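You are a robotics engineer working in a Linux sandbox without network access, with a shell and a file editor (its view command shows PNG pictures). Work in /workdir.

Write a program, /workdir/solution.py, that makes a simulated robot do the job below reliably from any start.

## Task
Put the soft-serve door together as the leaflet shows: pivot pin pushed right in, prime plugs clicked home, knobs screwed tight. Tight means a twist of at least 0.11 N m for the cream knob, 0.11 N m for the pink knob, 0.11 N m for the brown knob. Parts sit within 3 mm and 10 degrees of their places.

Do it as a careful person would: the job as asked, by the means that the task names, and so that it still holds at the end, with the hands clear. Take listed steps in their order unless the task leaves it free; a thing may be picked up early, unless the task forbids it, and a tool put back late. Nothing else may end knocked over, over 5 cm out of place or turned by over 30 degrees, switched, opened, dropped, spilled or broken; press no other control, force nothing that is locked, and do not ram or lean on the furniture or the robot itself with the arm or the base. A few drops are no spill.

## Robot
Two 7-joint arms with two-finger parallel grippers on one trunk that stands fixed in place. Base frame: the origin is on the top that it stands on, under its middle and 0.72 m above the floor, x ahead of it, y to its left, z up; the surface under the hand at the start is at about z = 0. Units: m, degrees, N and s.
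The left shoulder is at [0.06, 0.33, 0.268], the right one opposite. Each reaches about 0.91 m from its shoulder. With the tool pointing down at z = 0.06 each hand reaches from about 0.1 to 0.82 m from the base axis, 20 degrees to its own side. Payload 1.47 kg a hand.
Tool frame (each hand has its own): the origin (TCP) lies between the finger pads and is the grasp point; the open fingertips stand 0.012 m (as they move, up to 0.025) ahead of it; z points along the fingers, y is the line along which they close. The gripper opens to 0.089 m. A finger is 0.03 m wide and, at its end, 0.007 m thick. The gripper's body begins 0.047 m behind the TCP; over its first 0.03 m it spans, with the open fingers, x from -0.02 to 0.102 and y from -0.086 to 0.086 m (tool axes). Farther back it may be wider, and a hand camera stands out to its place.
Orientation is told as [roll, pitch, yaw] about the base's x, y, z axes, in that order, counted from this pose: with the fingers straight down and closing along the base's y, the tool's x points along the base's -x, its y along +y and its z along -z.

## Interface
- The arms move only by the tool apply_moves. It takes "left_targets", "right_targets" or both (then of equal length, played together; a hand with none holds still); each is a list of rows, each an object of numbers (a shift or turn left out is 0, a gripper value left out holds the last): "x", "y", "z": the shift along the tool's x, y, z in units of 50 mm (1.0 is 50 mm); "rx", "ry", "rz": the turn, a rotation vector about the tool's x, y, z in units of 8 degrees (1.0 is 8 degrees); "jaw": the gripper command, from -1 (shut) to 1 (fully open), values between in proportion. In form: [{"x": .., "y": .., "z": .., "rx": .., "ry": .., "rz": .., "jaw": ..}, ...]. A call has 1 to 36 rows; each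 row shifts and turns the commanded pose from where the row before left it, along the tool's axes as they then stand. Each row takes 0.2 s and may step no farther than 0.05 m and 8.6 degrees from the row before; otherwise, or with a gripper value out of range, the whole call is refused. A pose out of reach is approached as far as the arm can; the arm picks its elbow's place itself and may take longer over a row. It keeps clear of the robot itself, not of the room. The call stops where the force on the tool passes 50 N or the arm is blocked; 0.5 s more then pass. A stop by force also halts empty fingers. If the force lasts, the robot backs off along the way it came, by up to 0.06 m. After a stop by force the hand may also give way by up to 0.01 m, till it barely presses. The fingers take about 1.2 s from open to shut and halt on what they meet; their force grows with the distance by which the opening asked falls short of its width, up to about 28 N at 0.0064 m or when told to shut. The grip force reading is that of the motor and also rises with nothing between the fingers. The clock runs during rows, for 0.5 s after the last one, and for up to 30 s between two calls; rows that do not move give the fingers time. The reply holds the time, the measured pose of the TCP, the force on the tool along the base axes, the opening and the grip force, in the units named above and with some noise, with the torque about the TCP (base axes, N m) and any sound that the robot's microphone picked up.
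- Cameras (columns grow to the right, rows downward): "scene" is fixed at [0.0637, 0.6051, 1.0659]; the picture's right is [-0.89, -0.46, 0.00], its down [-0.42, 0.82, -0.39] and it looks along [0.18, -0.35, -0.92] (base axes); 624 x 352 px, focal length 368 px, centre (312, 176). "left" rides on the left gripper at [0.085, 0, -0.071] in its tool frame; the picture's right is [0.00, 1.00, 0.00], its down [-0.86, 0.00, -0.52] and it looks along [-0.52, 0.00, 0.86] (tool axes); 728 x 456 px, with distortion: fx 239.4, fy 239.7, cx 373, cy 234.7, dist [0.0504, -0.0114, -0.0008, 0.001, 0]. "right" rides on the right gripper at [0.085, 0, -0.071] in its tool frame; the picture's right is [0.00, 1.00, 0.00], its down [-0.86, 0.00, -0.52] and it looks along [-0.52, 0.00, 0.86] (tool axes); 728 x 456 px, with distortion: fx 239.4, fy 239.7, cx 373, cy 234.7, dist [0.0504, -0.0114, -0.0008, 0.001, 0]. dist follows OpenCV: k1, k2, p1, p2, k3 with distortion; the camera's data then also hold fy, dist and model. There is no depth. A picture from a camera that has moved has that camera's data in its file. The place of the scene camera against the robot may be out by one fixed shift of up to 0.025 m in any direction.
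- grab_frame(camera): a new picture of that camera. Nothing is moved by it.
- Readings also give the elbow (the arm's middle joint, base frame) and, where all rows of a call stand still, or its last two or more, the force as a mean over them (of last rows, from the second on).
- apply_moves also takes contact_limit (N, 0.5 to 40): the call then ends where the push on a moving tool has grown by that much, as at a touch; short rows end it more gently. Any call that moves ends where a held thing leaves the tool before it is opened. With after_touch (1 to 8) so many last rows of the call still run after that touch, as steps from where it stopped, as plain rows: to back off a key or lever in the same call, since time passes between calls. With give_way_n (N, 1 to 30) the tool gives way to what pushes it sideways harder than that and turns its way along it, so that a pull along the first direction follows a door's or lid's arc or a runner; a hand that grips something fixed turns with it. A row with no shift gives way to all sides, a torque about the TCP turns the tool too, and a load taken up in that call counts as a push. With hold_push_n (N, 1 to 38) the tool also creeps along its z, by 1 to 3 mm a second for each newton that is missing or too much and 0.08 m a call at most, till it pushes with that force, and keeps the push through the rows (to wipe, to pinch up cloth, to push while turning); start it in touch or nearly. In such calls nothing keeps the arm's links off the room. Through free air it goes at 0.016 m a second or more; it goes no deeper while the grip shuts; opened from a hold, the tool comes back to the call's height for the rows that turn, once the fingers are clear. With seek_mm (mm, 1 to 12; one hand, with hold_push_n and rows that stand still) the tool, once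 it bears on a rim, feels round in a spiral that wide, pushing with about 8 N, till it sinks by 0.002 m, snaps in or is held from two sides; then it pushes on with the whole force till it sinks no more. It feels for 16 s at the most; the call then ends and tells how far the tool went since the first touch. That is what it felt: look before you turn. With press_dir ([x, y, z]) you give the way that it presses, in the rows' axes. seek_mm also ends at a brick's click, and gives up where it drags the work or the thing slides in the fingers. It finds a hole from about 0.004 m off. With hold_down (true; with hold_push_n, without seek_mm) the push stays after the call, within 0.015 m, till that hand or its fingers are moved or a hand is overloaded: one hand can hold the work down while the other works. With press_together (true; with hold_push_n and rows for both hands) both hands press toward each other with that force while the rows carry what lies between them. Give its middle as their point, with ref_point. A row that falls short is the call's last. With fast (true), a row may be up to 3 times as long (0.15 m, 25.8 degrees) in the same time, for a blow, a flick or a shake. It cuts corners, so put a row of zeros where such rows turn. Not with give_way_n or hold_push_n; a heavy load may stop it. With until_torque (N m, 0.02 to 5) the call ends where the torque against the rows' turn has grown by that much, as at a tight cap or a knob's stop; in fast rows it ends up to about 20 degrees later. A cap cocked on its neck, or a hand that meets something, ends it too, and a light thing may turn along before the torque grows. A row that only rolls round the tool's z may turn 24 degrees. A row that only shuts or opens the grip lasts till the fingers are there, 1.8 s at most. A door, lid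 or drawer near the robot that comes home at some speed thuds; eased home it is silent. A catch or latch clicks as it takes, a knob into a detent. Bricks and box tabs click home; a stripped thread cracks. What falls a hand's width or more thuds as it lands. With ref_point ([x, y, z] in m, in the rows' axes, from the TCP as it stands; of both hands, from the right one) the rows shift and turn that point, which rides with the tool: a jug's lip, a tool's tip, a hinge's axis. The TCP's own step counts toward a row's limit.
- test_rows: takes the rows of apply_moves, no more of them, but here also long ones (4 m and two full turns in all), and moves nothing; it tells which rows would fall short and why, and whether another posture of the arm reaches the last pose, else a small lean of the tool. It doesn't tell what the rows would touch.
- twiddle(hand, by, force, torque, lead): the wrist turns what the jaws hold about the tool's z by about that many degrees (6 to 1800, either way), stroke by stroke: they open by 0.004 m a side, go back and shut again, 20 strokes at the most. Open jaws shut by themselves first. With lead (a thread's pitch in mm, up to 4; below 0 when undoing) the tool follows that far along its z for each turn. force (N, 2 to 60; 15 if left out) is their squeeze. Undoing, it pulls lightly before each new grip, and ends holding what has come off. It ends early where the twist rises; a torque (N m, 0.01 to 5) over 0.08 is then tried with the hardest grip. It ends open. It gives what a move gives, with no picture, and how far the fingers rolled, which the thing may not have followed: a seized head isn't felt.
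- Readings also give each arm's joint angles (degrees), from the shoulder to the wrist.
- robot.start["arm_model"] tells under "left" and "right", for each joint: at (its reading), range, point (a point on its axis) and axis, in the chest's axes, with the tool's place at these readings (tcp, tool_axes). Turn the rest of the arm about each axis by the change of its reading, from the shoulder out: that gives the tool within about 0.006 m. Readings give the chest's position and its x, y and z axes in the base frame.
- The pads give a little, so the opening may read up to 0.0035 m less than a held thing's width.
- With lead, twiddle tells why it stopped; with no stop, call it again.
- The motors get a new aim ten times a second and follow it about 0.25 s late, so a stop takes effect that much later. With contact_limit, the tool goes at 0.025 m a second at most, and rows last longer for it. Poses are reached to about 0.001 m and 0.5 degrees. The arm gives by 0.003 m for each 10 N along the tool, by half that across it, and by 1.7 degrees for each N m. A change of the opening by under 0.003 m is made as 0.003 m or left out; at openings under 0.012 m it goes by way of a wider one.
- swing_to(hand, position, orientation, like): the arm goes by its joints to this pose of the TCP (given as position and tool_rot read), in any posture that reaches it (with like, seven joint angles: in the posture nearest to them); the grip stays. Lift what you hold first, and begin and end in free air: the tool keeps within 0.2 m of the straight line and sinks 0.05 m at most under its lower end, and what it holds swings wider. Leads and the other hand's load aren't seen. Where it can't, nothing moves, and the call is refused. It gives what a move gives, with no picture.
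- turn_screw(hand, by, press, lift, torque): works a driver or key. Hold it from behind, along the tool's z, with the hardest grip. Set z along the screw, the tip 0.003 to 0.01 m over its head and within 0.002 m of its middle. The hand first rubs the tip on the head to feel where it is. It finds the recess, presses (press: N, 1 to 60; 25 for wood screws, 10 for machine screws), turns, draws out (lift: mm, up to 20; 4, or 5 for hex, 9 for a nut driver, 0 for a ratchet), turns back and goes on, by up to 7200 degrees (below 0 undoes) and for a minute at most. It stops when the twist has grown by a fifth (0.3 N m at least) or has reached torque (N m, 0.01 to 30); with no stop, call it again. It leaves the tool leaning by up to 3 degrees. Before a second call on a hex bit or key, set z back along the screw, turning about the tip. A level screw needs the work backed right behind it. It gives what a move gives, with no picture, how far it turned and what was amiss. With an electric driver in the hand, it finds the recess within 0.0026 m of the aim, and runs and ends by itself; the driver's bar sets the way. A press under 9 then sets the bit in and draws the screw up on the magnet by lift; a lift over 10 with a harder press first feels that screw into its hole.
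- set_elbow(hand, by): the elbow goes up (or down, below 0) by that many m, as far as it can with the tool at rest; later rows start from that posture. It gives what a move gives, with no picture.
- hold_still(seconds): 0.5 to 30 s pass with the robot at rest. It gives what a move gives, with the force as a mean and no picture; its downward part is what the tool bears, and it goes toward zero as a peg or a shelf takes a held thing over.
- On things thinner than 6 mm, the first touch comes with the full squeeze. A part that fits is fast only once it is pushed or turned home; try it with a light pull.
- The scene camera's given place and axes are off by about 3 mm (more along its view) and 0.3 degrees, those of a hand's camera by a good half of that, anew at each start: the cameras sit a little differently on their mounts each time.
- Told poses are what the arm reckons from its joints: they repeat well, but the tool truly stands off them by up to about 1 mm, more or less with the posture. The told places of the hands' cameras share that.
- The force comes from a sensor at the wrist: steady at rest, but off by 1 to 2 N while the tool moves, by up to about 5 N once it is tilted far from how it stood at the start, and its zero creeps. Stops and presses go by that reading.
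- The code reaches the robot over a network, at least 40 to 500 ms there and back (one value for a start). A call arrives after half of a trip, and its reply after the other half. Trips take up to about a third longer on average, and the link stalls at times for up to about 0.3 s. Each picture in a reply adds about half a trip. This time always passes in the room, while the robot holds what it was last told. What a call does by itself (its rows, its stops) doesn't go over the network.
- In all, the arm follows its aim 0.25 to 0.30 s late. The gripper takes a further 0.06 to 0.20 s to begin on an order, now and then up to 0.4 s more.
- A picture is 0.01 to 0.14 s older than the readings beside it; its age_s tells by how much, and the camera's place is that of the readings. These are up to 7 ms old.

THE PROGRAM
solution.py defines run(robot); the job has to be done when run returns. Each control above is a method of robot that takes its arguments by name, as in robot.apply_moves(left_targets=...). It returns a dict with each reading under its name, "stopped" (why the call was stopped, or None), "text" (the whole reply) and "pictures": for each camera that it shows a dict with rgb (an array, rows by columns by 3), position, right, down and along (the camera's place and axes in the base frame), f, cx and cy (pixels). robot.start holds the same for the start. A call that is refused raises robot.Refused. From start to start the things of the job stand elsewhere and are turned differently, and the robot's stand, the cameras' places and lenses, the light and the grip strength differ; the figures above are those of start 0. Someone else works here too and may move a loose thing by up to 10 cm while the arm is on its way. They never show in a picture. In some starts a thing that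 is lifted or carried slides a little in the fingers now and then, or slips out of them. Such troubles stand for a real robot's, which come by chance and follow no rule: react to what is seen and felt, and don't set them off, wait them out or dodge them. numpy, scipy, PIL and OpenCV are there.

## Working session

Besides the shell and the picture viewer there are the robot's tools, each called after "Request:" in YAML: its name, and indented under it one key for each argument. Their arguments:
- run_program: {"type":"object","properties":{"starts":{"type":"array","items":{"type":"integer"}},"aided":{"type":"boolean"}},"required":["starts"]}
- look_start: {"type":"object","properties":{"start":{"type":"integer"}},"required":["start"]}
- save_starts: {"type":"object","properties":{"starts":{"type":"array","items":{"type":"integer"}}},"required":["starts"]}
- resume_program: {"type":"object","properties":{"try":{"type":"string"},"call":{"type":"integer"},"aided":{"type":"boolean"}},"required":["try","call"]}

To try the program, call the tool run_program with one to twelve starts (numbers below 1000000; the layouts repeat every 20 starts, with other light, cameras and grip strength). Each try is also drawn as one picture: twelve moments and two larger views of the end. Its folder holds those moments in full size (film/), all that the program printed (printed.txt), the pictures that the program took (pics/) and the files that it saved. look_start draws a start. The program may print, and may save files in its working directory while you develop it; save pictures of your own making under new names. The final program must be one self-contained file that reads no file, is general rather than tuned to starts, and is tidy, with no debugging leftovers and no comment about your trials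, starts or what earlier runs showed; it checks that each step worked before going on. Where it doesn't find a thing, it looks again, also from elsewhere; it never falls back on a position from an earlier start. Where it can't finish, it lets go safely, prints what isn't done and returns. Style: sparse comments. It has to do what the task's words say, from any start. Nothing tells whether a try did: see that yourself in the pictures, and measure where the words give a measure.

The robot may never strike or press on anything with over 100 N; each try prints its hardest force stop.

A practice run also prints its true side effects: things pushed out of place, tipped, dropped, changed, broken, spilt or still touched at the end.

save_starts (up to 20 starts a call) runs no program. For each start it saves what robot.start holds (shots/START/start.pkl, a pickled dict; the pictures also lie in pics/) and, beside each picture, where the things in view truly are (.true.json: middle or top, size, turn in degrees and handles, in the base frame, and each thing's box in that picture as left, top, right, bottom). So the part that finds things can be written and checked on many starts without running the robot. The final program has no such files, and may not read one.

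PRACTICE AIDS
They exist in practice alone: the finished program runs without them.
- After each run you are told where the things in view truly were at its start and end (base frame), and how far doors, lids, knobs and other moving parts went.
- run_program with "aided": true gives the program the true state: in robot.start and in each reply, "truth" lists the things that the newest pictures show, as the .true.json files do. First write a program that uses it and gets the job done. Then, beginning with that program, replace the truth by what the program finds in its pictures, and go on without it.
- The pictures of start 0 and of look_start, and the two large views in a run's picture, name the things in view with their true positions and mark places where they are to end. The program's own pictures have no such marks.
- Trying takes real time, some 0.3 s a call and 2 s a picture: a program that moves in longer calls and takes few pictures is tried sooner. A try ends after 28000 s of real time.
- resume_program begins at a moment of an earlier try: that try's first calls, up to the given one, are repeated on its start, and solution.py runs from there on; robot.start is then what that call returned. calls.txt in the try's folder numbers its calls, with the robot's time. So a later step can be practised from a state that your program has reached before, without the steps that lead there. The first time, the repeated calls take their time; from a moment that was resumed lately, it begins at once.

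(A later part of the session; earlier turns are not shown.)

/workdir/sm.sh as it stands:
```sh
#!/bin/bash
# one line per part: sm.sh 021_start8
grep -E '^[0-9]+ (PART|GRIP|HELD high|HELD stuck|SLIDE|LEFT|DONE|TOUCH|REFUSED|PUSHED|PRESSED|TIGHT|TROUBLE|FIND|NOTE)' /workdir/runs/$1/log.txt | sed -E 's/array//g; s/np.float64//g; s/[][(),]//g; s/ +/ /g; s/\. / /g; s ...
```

```bash
cd /workdir; for s in 0 1 14 19; do echo; echo == $s; ./sm.sh 022_start$s; done
```

```text
== 0
 FIND door 234.1 251.2 -1.7 -0.2 0.68 653 0.68 653 0.6 650| FIND seal rack 325.1 515 -2.9 -1.2 0.88 442 0.88 442 0.88 442| FIND valve rack 136.4 531.8 -2.2 21.1 0.87 1080 0.87 1080 0.87 1080| FIND lever rack 185.8 -25.8 -5.7 -21 0.74 2673 0.74 2673 0.74 2673|
left seal: | H 18.4 0.3 0.2 -0.3 0 0| LEFT 0.0| DONE 0.0 0.0 236 302 126 -90.0 8 235.6 305.3 121.9 -0.2|
middle seal: | H 19.2 0.1 -0.1 -0.4 0 0| LEFT -0.1| DONE 0.0 0.0 237 248 126 -88.0 6 236 250.5 121.6 -0.1|
right seal: | H 20.8 -0.6 0.5 -0.7 0 1| LEFT -0.5| DONE 0.0 0.0 235 196 124 -89.0 0 235.5 195.1 121.8 -0.2|
left liner: | H 33.6 -0.4 -0.3 -0.3 0 0| SLIDE 0.56 fall 0.0 0.0| LEFT 63.8| HELD stuck 33.6 -0.1 1.1 -0.4 0 1| H 33.6 -0.6 0.5 -0.3 0 1| SLIDE 0.56 fall 0.0 0.0| LEFT -0.4| DONE 0.87 97.0 235 305 91 -90.0 0 235.7 305.5 45.8 -0.2|
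middle liner: | H 33.6 -0.4 0.4 -0.4 0 0| SLIDE 0.56 fall 0.0 0.0| LEFT 61.0| HELD stuck 33.6 -0.3 -0.4 -1.3 0 0| H 33.6 0.3 0.3 0.2 0 0| SLIDE 0.55 fall 0.0 0.0| LEFT -0.1| DONE 0.77 97.0 235 250 91 -90.0 0 235.8 250.3 45.8 -0.2|
right liner: | H 33.6 -0.4 0.9 -0.8 0 0| SLIDE 0.53 x -1.0 0.05| LEFT -0.1| DONE 0.66 97.0 235 194 91 -90.0 0 235.7 195.3 45.8 -0.2|
left valve: | H 24.8 0.2 0.3 -0.3 0 1| SLIDE 0.72 fall 0.0 0.0| LEFT -0.3| DONE 0.84 120.0 236 305 122 -90.0 0 235.5 305.2 80.8 -0.2|
middle valve: | H 0.0 -0.2 -53.8 94.2 0 0| TROUBLE middle valve dropped|

== 1
 FIND door 234.3 253.2 -1.7 0.2 0.67 656 0.67 656 0.67 656| FIND seal rack 307.3 507.5 -1 -19 0.79 442 0.79 442 0.79 442| FIND valve rack 65.9 539.6 -2.1 13.8 0.73 882 0.73 882 0.73 882| FIND lever rack 197.6 -44.8 -4.2 12.8 0.75 2721 0.75 2721 0.75 2721|
left seal: | H 20.8 0.6 0.1 0.9 0 0| LEFT -0.0| DONE 0.0 0.0 235 304 124 -90.0 0 235.6 305.5 121.7 0 |
middle seal: | H 20.4 0.3 0.4 0.3 0 0| LEFT 0.0| DONE 0.0 0.0 235 250 124 -92.0 0 235.5 250.3 121.9 0.1|
right seal: GRIP 15 8 -5 5.1 -15 11 | H 20.8 0.8 0.6 0 0 2| LEFT -0.0| DONE 0.0 0.0 235 194 124 -101.0 0 235.3 195.2 121.9 -14.9|
left liner: | H 33.6 0.4 0.4 -0.7 0 0| SLIDE 0.43 fall 0.5 0.05| LEFT 0.0| DONE 0.77 97.0 236 305 91 -90.0 0 235.4 305.6 45.8 0 |
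middle liner: | H 33.6 0.9 1.4 -0.8 0 0| SLIDE 0.52 fall 0.0 0.0| LEFT -0.1| DONE 0.83 98.0 236 250 91 -90.0 0 235.4 250.7 45.8 0.1|
right liner: GRIP 0 6 0 66.1 0 0 | H 33.6 0.5 0.3 -0.6 0 0| SLIDE 0.53 x -0.5 0.01| LEFT 14.4| HELD stuck 33.6 -1.2 0.7 -0.7 0 1| H 33.6 -1.4 0.8 -0.4 0 2| SLIDE 0.49 pitch -5.0 0.03| LEFT 27.6| HELD stuck 33.6 -1.3 0.5 -0.4 0 2| LEFT -0.4| DONE 0.87 97.0 236 195 91 -90.0 0 235.5 195.6 45.8 0 |
left valve: | H 24.8 0.2 -0.1 -0.6 0 0| SLIDE 0.58 yaw -1.5 0.01| LEFT -0.6| DONE 0.45 120.0 236 305 122 -90.0 0 235.4 305.7 80.8 0 |
middle valve: | H 24.8 -0.4 0.4 -0.5 0 1| SLIDE 0.54 yaw -3.5 0.05| LEFT -0.6| DONE 0.67 120.0 236 250 122 -90.0 0 235.6 250.7 80.7 0.1|
right valve: GRIP 30 11 0 71.4 0 6 | H 24.8 -0.2 0.6 -0.5 0 0| SLIDE 0.6 yaw -3.0 0.01| LEFT 0.9| DONE 0.58 107.0 236 195 122 -100.0 0 235.8 195.4 80.8 0.1|
left lever: | H 10.8 0.5 0.6 -0.4 0 0| SLIDE 0.45 yaw 0.5 0.0| LEFT -0.6| DONE 0.66 223.0 219 305 173 -90.0 0 202.9 305.6 137.1 0 |
middle lever: | H 10.8 0.4 0.5 -0.2 0 0| SLIDE 0.47 x -7.5 0.04| LEFT -0.6| DONE 0.73 223.0 219 250 173 -90.0 0 203 250.6 137.2 0.1|
right lever: | H 10.8 0.1 1 -0.6 0 0| SLIDE 0.45 x -7.5 0.03| LEFT 20.8| HELD stuck 10.8 -0.5 0.4 0.4 0 0| H 10.8 -1.2 0.5 0.4 0 0| SLIDE 0.45 x -1.5 0.03| LEFT 20.6| HELD stuck 10.8 -0.5 0.3 0.2 0 0| LEFT 13.4| H 10.8 -0.4 0.3 -0.1 0 3| SLIDE 0.46 fall -1.0 0.04| LEFT 13.5| HELD stuck 10.8 -1.2 0.1 -0.9 0 4| LEFT 1.5| DONE 0.55 223.0 212 195 178 -90.0 17 203.3 195.5 137.2 0.1|
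pivot pin: | H 5.6 0.6 1.4 0.5 -98 90| SLIDE 0.33 fall -1.5 0.02| LEFT 67.0| HELD stuck 5.6 0.5 0.9 0.1 -114 90| H 5.6 0.3 0.9 0.3 -114 90| SLIDE 0.33 fall -1.0 0.01| LEFT 65.2| HELD stuck 5.6 1.3 0.7 0.4 -121 90| LEFT 24.0| H 0.0 -49.6 0.7 29.4 139 90| TROUBLE pivot pin dropped|

== 14
 FIND door 236.9 -149.9 -1.1 -0.3 0.56 845 0.51 846 0.56 845| FIND seal rack 328.7 124.9 -1.2 0.1 0.61 880 0.62 880 0.62 880| FIND valve rack 155.3 127.1 -1.4 18.7 0.72 2189 0.72 2189 0.72 2189| FIND lever rack 213 -480.4 -1.5 18.9 0.75 1359 0.75 1359 0.75 1359|
left seal: | H 20.4 0.1 0.6 -0.6 0 0| LEFT -0.2| DONE 0.0 0.0 235 -96 124 -90.0 0 235.7 -94.6 121.9 -0.1|
middle seal: | H 18.7 0.3 0.2 0 0 0| LEFT -0.5| DONE 0.0 0.0 235 -151 124 -90.0 0 235.8 -149.8 121.9 -0.1|
right seal: | H 20.4 -0.5 0.7 0.5 -1 0| LEFT 0.1| DONE 0.0 0.0 235 -206 124 -91.0 0 236 -205.3 121.8 -0.1|
left liner: GRIP -30 6 0 16.3 30 0 | H 33.6 -0.7 0.3 -1.3 0 0| SLIDE 0.44 x -1.0 0.06| LEFT 22.5| HELD stuck 33.6 -1.9 -0.2 -0.5 0 2| H 33.6 -1.1 0 -1 0 2| SLIDE 0.45 fall 0.0 0.0| LEFT 29.8| HELD stuck 33.6 -1.7 0 -1.2 0 3| LEFT -0.6| DONE 0.84 98.0 236 -95 91 -60.0 0 235.8 -94.8 45.8 29.8|
middle liner: | H 33.6 0.1 0 -1.4 0 0| SLIDE 0.47 fall -1.0 0.04| LEFT -0.7| DONE 0.81 97.0 236 -150 91 -90.0 0 235.9 -149.6 45.8 -0.2|
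right liner: | H 33.6 -0.6 -0.1 -0.5 0 0| SLIDE 0.41 x -1.0 0.1| LEFT -0.5| DONE 0.84 97.0 236 -205 91 -90.0 0 236 -205 45.9 -0.2|
left valve: GRIP -50 11 0 35.8 0 8 | GRIP -30 16 0 32.2 0 5 | REFUSED 143.6 177.4 330 0 -16 168.5| GRIP -50 16 0 33.6 0 7 | GRIP -30 11 0 33.4 0 6 | REFUSED 141.5 177.8 330 0 -11 168.5| GRIP 70 -16 0 39.4 0 7 | REFUSED 136.7 171.9 330 0 16 -91.5| GRIP -50 6 0 38 0 9.| GRIP -30 21 0 30.8 0 3 | GRIP -30 6 0 34.4 0 8 | REFUSED 139.4 178.2 330 0 -6 168.5| GRIP -50 21 0 31.4 0 6 | H 24.8 -0.1 0.2 -0.6 0 0| SLIDE 0.61 yaw 
middle valve: | H 24.8 0 0.8 -0.5 0 1| SLIDE 0.51 yaw -3.5 0.04| LEFT -0.1| DONE 0.73 120.0 236 -150 122 -90.0 0 236 -149.7 80.8 -0.2|
right valve: | H 24.8 -0.4 0.3 0 0 0| SLIDE 0.65 fall -0.5 0.01| LEFT -0.3| DONE 0.77 120.0 236 -205 122 -90.0 0 236.1 -205.2 80.8 -0.2|
left lever: GRIP -30 11 0 12.1 0 0 | H 10.8 0.2 0.2 -0.4 0 0| SLIDE 0.41 fall 0.0 0.0| LEFT 3.0| HELD stuck 10.8 0.1 0.2 -1.3 0 0| H 10.8 -0.6 0.1 -0.5 0 0| SLIDE 0.4 fall 0.0 0.0| LEFT 3.3| HELD stuck 10.8 0 0.3 -1 0 0| LEFT -0.6| DONE 0.65 164.0 218 -95 173 -90.0 0 203.4 -94.5 137.2 -0.2|
middle lever: GRIP 0 6 0 13.7 0 0 | H 10.8 -0.3 -0.2 -0.7 0 0| SLIDE 0.48 x -1.0 0.03| LEFT 20.2| HELD stuck 10.8 -0.4 0 -0.9 0 0| H 10.8 -0.9 0.5 0 0 0| SLIDE 0.45 x -1.0 0.03| LEFT 20.0| HELD stuck 10.8 -0.7 0.2 -1.1 0 0| LEFT 3.4| H 10.8 -1.1 0.5 -0.2 0 0| SLIDE 0.47 x -1.0 0.04| LEFT -0.7| DONE 0.54 222.0 219 -149 173 -90.0 0 203.4 -149.8 137.4 -0.2|
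right lever: | H 10.8 -0.5 0.5 -0.5 1 0| SLIDE 0.41 x -1.5 0.02| LEFT 3.6| HELD stuck 10.8 -1.1 0.2 0.4 1 1| H 10.8 -1 0.5 0.4 1 1| SLIDE 0.39 fall -3.0 0.03| LEFT 3.2| HELD stuck 10.8 -0.6 0.5 0 1 1| LEFT -0.5| DONE 0.5 208.0 218 -206 173 -90.0 0 203.7 -205.1 137.3 -0.1|
pivot pin: GRIP 0 0 0 18.8 -24 69 | H 5.6 -0.3 0.6 0.8 -94 91| SLIDE 0.31 fall 16.0 0.01| LEFT 0.5| PUSHED 0.5 0.4 -0.3 -0.2 0 -0.2| DONE 0.56 29.0 203 -163 147 180.0 90 203.8 -75.5 147.6 -0.2|
vanilla card: GRIP -90 0 0 59.9 0 0 | H 2.9 -0.7 0.3 6.1 0 0| SLIDE 0.41 fall 2.0 0.01| LEFT 6.5| HELD stuck 2.9 -0.9 -0.2 6.3 0 0| H 2.9 -0.5 0.1 5.8 0 0| SLIDE 0.45 fall 1.5 0.01| LEFT 6.6| HELD stuck 2.9 -0.3 0.1 6.3 0 0| LEFT 6.1| TROUBLE vanilla card the door is out of reach|

== 19
 FIND door 234.2 -248.6 -1.3 0.1 0.64 589 0.64 589 0.64 589| FIND seal rack 415.3 38.2 -2.8 -12 0.59 888 0.58 888 0.6 888| FIND valve rack 167.1 9.1 -2.4 -6.5 0.77 2263 0.77 2263 0.77 2263| FIND lever rack 109.8 -581.4 -1 19.9 0.79 1213 0.79 1213 0.78 1213|
left seal: | H 20.3 0.6 -0.8 -0.6 0 0| LEFT -0.2| DONE 0.0 0.0 236 -194 125 -90.0 3 235.3 -194.9 121.6 0 |
middle seal: | H 19.6 0 -0.2 -0.7 0 0| LEFT 0.0| DONE 0.0 0.0 235 -249 124 -92.0 0 235.2 -250.2 121.6 0.1|
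right seal: | H 20.9 0.5 -0.8 -0.7 0 0| LEFT -0.6| DONE 0.0 0.0 236 -306 124 -91.0 0 235.3 -305.3 121.6 0.1|
left liner: | H 33.7 0.7 -0.2 -1.3 0 0| SLIDE 0.56 x -0.5 0.03| LEFT -0.7| DONE 0.87 97.0 235 -195 91 -90.0 0 234.9 -195.1 45.7 0 |
middle liner: | H 33.7 1.2 0.2 -0.9 0 0| SLIDE 0.53 fall -0.5 0.01| LEFT -0.5| DONE 0.86 97.0 236 -250 91 -90.0 0 234.9 -250.2 45.6 0 |
right liner: | H 33.7 0.6 0.4 -0.4 0 0| SLIDE 0.56 fall 0.0 0.0| LEFT -0.3| DONE 0.86 97.0 236 -305 91 -90.0 0 235.1 -305.3 45.6 0.1|
left valve: | H 24.8 0.5 -0.1 -0.9 0 0| SLIDE 0.68 yaw 0.5 0.0| LEFT -0.2| DONE 0.84 120.0 236 -195 122 -90.0 0 234.9 -195.2 80.6 0 |
middle valve: | H 24.8 0.6 -0.5 -0.5 0 1| SLIDE 0.71 yaw 0.5 0.01| LEFT -0.7| DONE 0.71 120.0 236 -250 122 -90.0 0 235 -250.2 80.7 0 |
right valve: | H 24.8 0.4 0.1 -0.8 0 0| SLIDE 0.75 yaw -1.0 0.0| LEFT -0.5| DONE 0.73 120.0 236 -305 122 -90.0 0 234.9 -305.4 80.6 0.1|
left lever: GRIP -60 6 0 19 0 0.| H 10.8 0.3 -0.3 -0.6 0 0| SLIDE 0.58 fall 0.0 0.0| LEFT -0.5| DONE 0.49 161.0 219 -195 173 -90.0 0 202.7 -195.1 137 0.1|
middle lever: | H 10.8 0.2 -0.3 -0.6 0 0| SLIDE 0.51 yaw 0.5 0.02| LEFT -0.7| DONE 0.56 223.0 219 -251 173 -90.0 0 202.5 -250.2 137.1 0.1|
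right lever: | H 10.8 0.5 -0.4 -0.7 0 0| SLIDE 0.44 yaw 1.0 0.03| LEFT -0.5| DONE 0.74 222.0 218 -305 173 -90.0 0 202.4 -305.3 137 0.1|
pivot pin: | H 5.6 0 -0.3 0.2 -133 90| SLIDE 0.39 fall 0.0 0.0| LEFT 1.5| PUSHED -0.8 -0.4 0.6 0.1 0.5 0 | DONE 0.0 3.0 None 202.9 -176.3 147.3 0 |
vanilla card: GRIP -90 0 0 59.9 0 0 | H 2.9 -0.1 -0.8 0.2 0 0| SLIDE 0.48 fall -1.0 0.01| LEFT 0.3| DONE 0.77 86.0 278 -195 152 -90.0 0 277.2 -195.4 121.5 0 |
chocolate card: GRIP -90 0 0 70 0 0.| H 2.9 0.1 -0.5 -0.9 0 0| SLIDE 0.58 x -8.0 0.03| LEFT -0.2| DONE 0.73 87.0 278 -305 152 -90.0 0 277.4 -305.1 121.5 0 |
left plug: | H 18.0 None| SLIDE 0.41 x -1.5 0.29| LEFT 1.3| PRESSED -0.2 -0.9 -6.1 0.1 0.2 -0.1 False| DONE 0.43 71.0 None 236.9 -148.2 102.5 0 |
right plug: | H 18.0 None| SLIDE 0.41 x -1.0 0.05| LEFT 1.4| PRESSED 1 0.4 0.2 -0.2 0 -0.1 True| DONE 0.71 69.0 None 236.6 -352.1 102.7 0 |
cream knob: | H 25.9 0 0.2 -0.8 0 0| SLIDE 0.81 fall -0.5 0.01| LEFT 0.2| TIGHT the wrist has no room to roll| DONE 0.26 62.0 202 -196 223 111.0 1 202.9 -194.9 196.6 0.1|
pink knob: | H 25.9 -0.3 -54.8 50.5 -156 0| SLIDE 0.88 fall 0.0 0.0| LEFT 0.4| TIGHT| DONE 0.74 63.0 203 -195 222 114.0 0 203.1 -250.3 196.6 0 |
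brown knob: GRIP -30 6 0 71.3 30 0 | H 25.6 4.7 -110 50.2 174 0| SLIDE 0.72 fall 0.0 0.0| LEFT 0.2| TIGHT the wrist has no room to roll| DONE 0.46 63.0 203 -195 222 114.0 0 202.4 -305.2 196.6 30 |
```

```bash
cd /workdir && awk '/PART middle valve/,0' runs/022_start0/log.txt | grep -v picture | tail -16 | cut -c1-330; echo; awk '/PART vanilla card/,0' runs/022_start14/log.txt | grep -v picture | tail -n +13 | cut -c1-300 | sed 's/q \[[^]]*\]//'
```

```text
363     move<approach [ 136.9  529.6  159.9    0.     0.1 -159.2] w 33.6 0.0 F [0.1, -0.4, 0.1] q [-66 -54  -3 169  -2  64 -46] 
366     move<approach [ 136.8  530.   124.3    0.1    0.1 -159.2] w 33.6 0.1 F [0.2, -0.5, 0.3] q [-66 -50  -4 174  -3  56 -46] 
366 REFIT [ 0.3  0.1 -0.2 -0.  -0.   0. ] [0.9, 509.0] [0.86, 148.0] at [137.3 530.3   6.5  20.9] (array([137., 530.,  48.]), -69.0, 0)
367     move<approach [ 136.9  530.   124.5    0.     0.1 -159.2] w 33.6 0.1 F [0.2, -0.6, 0.3] q [-66 -50  -4 174  -3  56 -46] 
370     move<approach [ 137.1  530.1   99.3    0.1    0.1 -159.2] w 33.6 0.0 F [0.4, -0.7, 0.4] q [-66 -45  -4 176  -4  49 -46] 
371     jaws<pick [ 137.   530.    99.3    0.1    0.1 -159.2] w 24.8 28.5 F [0.4, -0.6, 0.6] q [-66 -46  -4 176  -4  49 -46] 
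373     move<pick [ 137.3  529.5  129.1    0.     0.2 -159.1] w 0.0 13.8 F [-0.4, -0.6, 0.3] q [-66 -51  -3 173  -2  57 -46] stopped in row 1 (left hand): the held thing left the tool; the commanded pose is now the measured one
373 HELD lifted 0.0 (array([-0.6, -0.3, 29.3]), 3, 0)
375     move<rise [ 137.3  529.7  330.    -0.1    0.2 -159.2] w 0.0 22.8 F [-0.2, -0.3, -0.1] q [-66 -53  -2 141  -1  92 -46] 
378     swing<travel<insert [261.9 237.6 329.7  -0.2  -0.  179.5] w 0.0 22.2 F [0.2, -0.4, -0.3] q [ 25 -51   0 140   0  91  25] 
378 HELD cruise 0.0 (array([-26.7, -66.2, 156.1]), 0, 0)
380     move<insert [235.6 250.7 267.9  -0.1  -0.  179.6] w 0.0 22.7 F [-0.2, -0.6, 0.4] q [ 25 -61   0 154   0  87  24] 
380 HELD high 0.0 (array([ -0.2, -53.8,  94.2]), 0, 0)
380 TROUBLE middle valve dropped
382     move<rise [235.1 250.7 329.7   0.    0.1 179.6] w 0.0 22.9 F [0.1, -0.6, 0.2] q [ 24 -58   0 143   0  95  24] 
384     swing<travel<run [296.1 250.5 360.    0.   -0.1 179.6] w 0.0 23.1 F [-0.2, -0.7, 0.1] q [ 18 -44   0 132   0  92  18] 

582     jaws<pick [ 173.2 -537.2   80.9   -0.3   -0.   108.7] w 2.9 25.0 F [-0.2, 0.1, -0.2]  head pan, tilt: [-21.5, 63.1]
583     move<pick [ 173.6 -537.2  109.5   -0.3   -0.   108.6] w 2.9 24.7 F [-0.2, 0.2, -0.5]  head pan, tilt: [-21.5, 63.1]
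583 HELD lifted 2.9 (array([-0.4, -0.1, -0.8]), 0, 0)
585     move<rise [ 173.5 -536.4  330.1   -0.1    0.1  108.6] w 2.9 24.8 F [-0.3, 0.0, -0.5]  head pan, tilt: [-21.5, 63.1]
588     swing<travel<insert [298.7 -71.8 329.3  -0.1  -0.   90.1] w 2.9 24.7 F [-0.1, -0.2, -0.6]  head pan, tilt: [-21.5, 63.1]
588 HELD cruise 2.9 (array([-0.1, -0.1,  6. ]), 0, 0)
590     move<insert [278.  -94.4 240.4  -0.2  -0.   90.1] w 2.9 24.8 F [-0.2, -0.2, -0.6]  head pan, tilt: [-21.5, 63.1]
590 HELD high 2.9 (array([-0.7,  0.3,  6.1]), 0, 0)
590 SLIDE 0.41 fall 2.0 0.01
592     move<insert [278.  -94.6 210.5  -0.1   0.1  90.1] w 2.9 24.7 F [-0.2, 0.0, -0.5]  head pan, tilt: [-21.5, 63.1]
592 HELD hover 2.9 (array([0. , 0.2, 6.2]), 0, 0)
592 DOOR [-0.7 -0.1 -0.1  0.  -0.  -0.1]
593     move<insert [278.1 -94.9 206.1  -0.2  -0.   90.1] w 2.9 24.4 F [-0.3, 0.0, -0.4]  head pan, tilt: [-21.5, 63.1]
595     move<insert [277.6 -94.5 194.6  -0.1   0.1  90.1] w 2.9 25.1 F [-0.2, -0.2, 0.4]  head pan, tilt: [-21.5, 63.1] | stopped in row 9 (right hand): the force on the tool changed by as much as was asked; the commanded pose now lies on the row's line, as far along a
595 LEFT 6.5
595 HELD stuck 2.9 (array([-0.9, -0.2,  6.3]), 0, 0)
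596     move<insert [277.6 -94.8 210.5  -0.1  -0.   90.1] w 2.9 24.4 F [0.1, -0.1, -0.7]  head pan, tilt: [-21.5, 63.1]
597     move<insert [277.8 -94.5 240.3  -0.2  -0.   90.1] w 2.9 25.0 F [-0.1, 0.2, -0.4]  head pan, tilt: [-21.5, 63.1]
598     move<insert [297.8 -72.5 329.6  -0.1   0.1  90.1] w 2.9 25.4 F [-0.1, 0.1, -0.5]  head pan, tilt: [-21.5, 63.1]
598 HELD cruise 2.9 (array([-0.9, -0. ,  6.3]), 0, 0)
600     move<insert [277.8 -95.2 240.1  -0.2  -0.   90.1] w 2.9 24.8 F [-0.2, 0.1, -0.5]  head pan, tilt: [-21.5, 63.1]
600 HELD high 2.9 (array([-0.5,  0.1,  5.8]), 0, 0)
600 SLIDE 0.45 fall 1.5 0.01
602     move<insert [277.5 -94.3 209.8  -0.1   0.1  90.1] w 2.9 24.9 F [-0.1, -0.1, -0.3]  head pan, tilt: [-21.5, 63.1]
602 HELD hover 2.9 (array([-0.7,  0.7,  6.5]), 0, 0)
602 DOOR [-0.7 -0.2 -0.1  0.  -0.  -0.1]
603     move<insert [277.7 -95.  206.1  -0.1  -0.   90.1] w 2.9 25.1 F [-0.3, 0.1, -0.4]  head pan, tilt: [-21.5, 63.1]
605     move<insert [277.9 -94.9 194.6  -0.1   0.1  90.1] w 2.9 24.9 F [-0.2, -0.1, 0.2]  head pan, tilt: [-21.5, 63.1] | stopped in row 8 (right hand): the force on the tool changed by as much as was asked; the commanded pose now lies on the row's line, as far along a
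605 LEFT 6.6
605 HELD stuck 2.9 (array([-0.3,  0.1,  6.3]), 0, 0)
622     seek<insert [275.6 -94.  194.1  -1.4   0.4  88.8] w 3.2 25.3 F [2.8, 0.6, 3.6]  the right tool went since the first touch: [-0.0026, 0.0002, -0.0003] | head pan, tilt: [-21.5, 63.1]
622 LEFT 6.1
624     move<insert [275.9 -96.5 206.6   0.4   0.4  90.6] w 2.9 25.0 F [-0.2, 0.0, -0.5]  head pan, tilt: [-21.5, 63.1]
625     move<insert [276.4 -96.4 236.5   0.5   0.1  90.6] w 2.9 25.0 F [-0.1, 0.0, -0.4]  head pan, tilt: [-21.5, 63.1]
626     move<insert [298.5 -73.3 326.3   0.5   0.2  90.6] w 0.0 22.7 F [0.0, -0.2, -0.4]  head pan, tilt: [-21.5, 63.1] | heard: thud | stopped in row 3 (right hand): the held thing left the tool; the commanded pose is now the measured one
626 TROUBLE vanilla card the door is out of reach
629     swing<travel<run [ 295.7 -149.9  359.9   -0.1    0.2  179.7] w 0.0 22.6 F [0.0, 0.2, -0.4]  head pan, tilt: [-21.5, 63.1]
```

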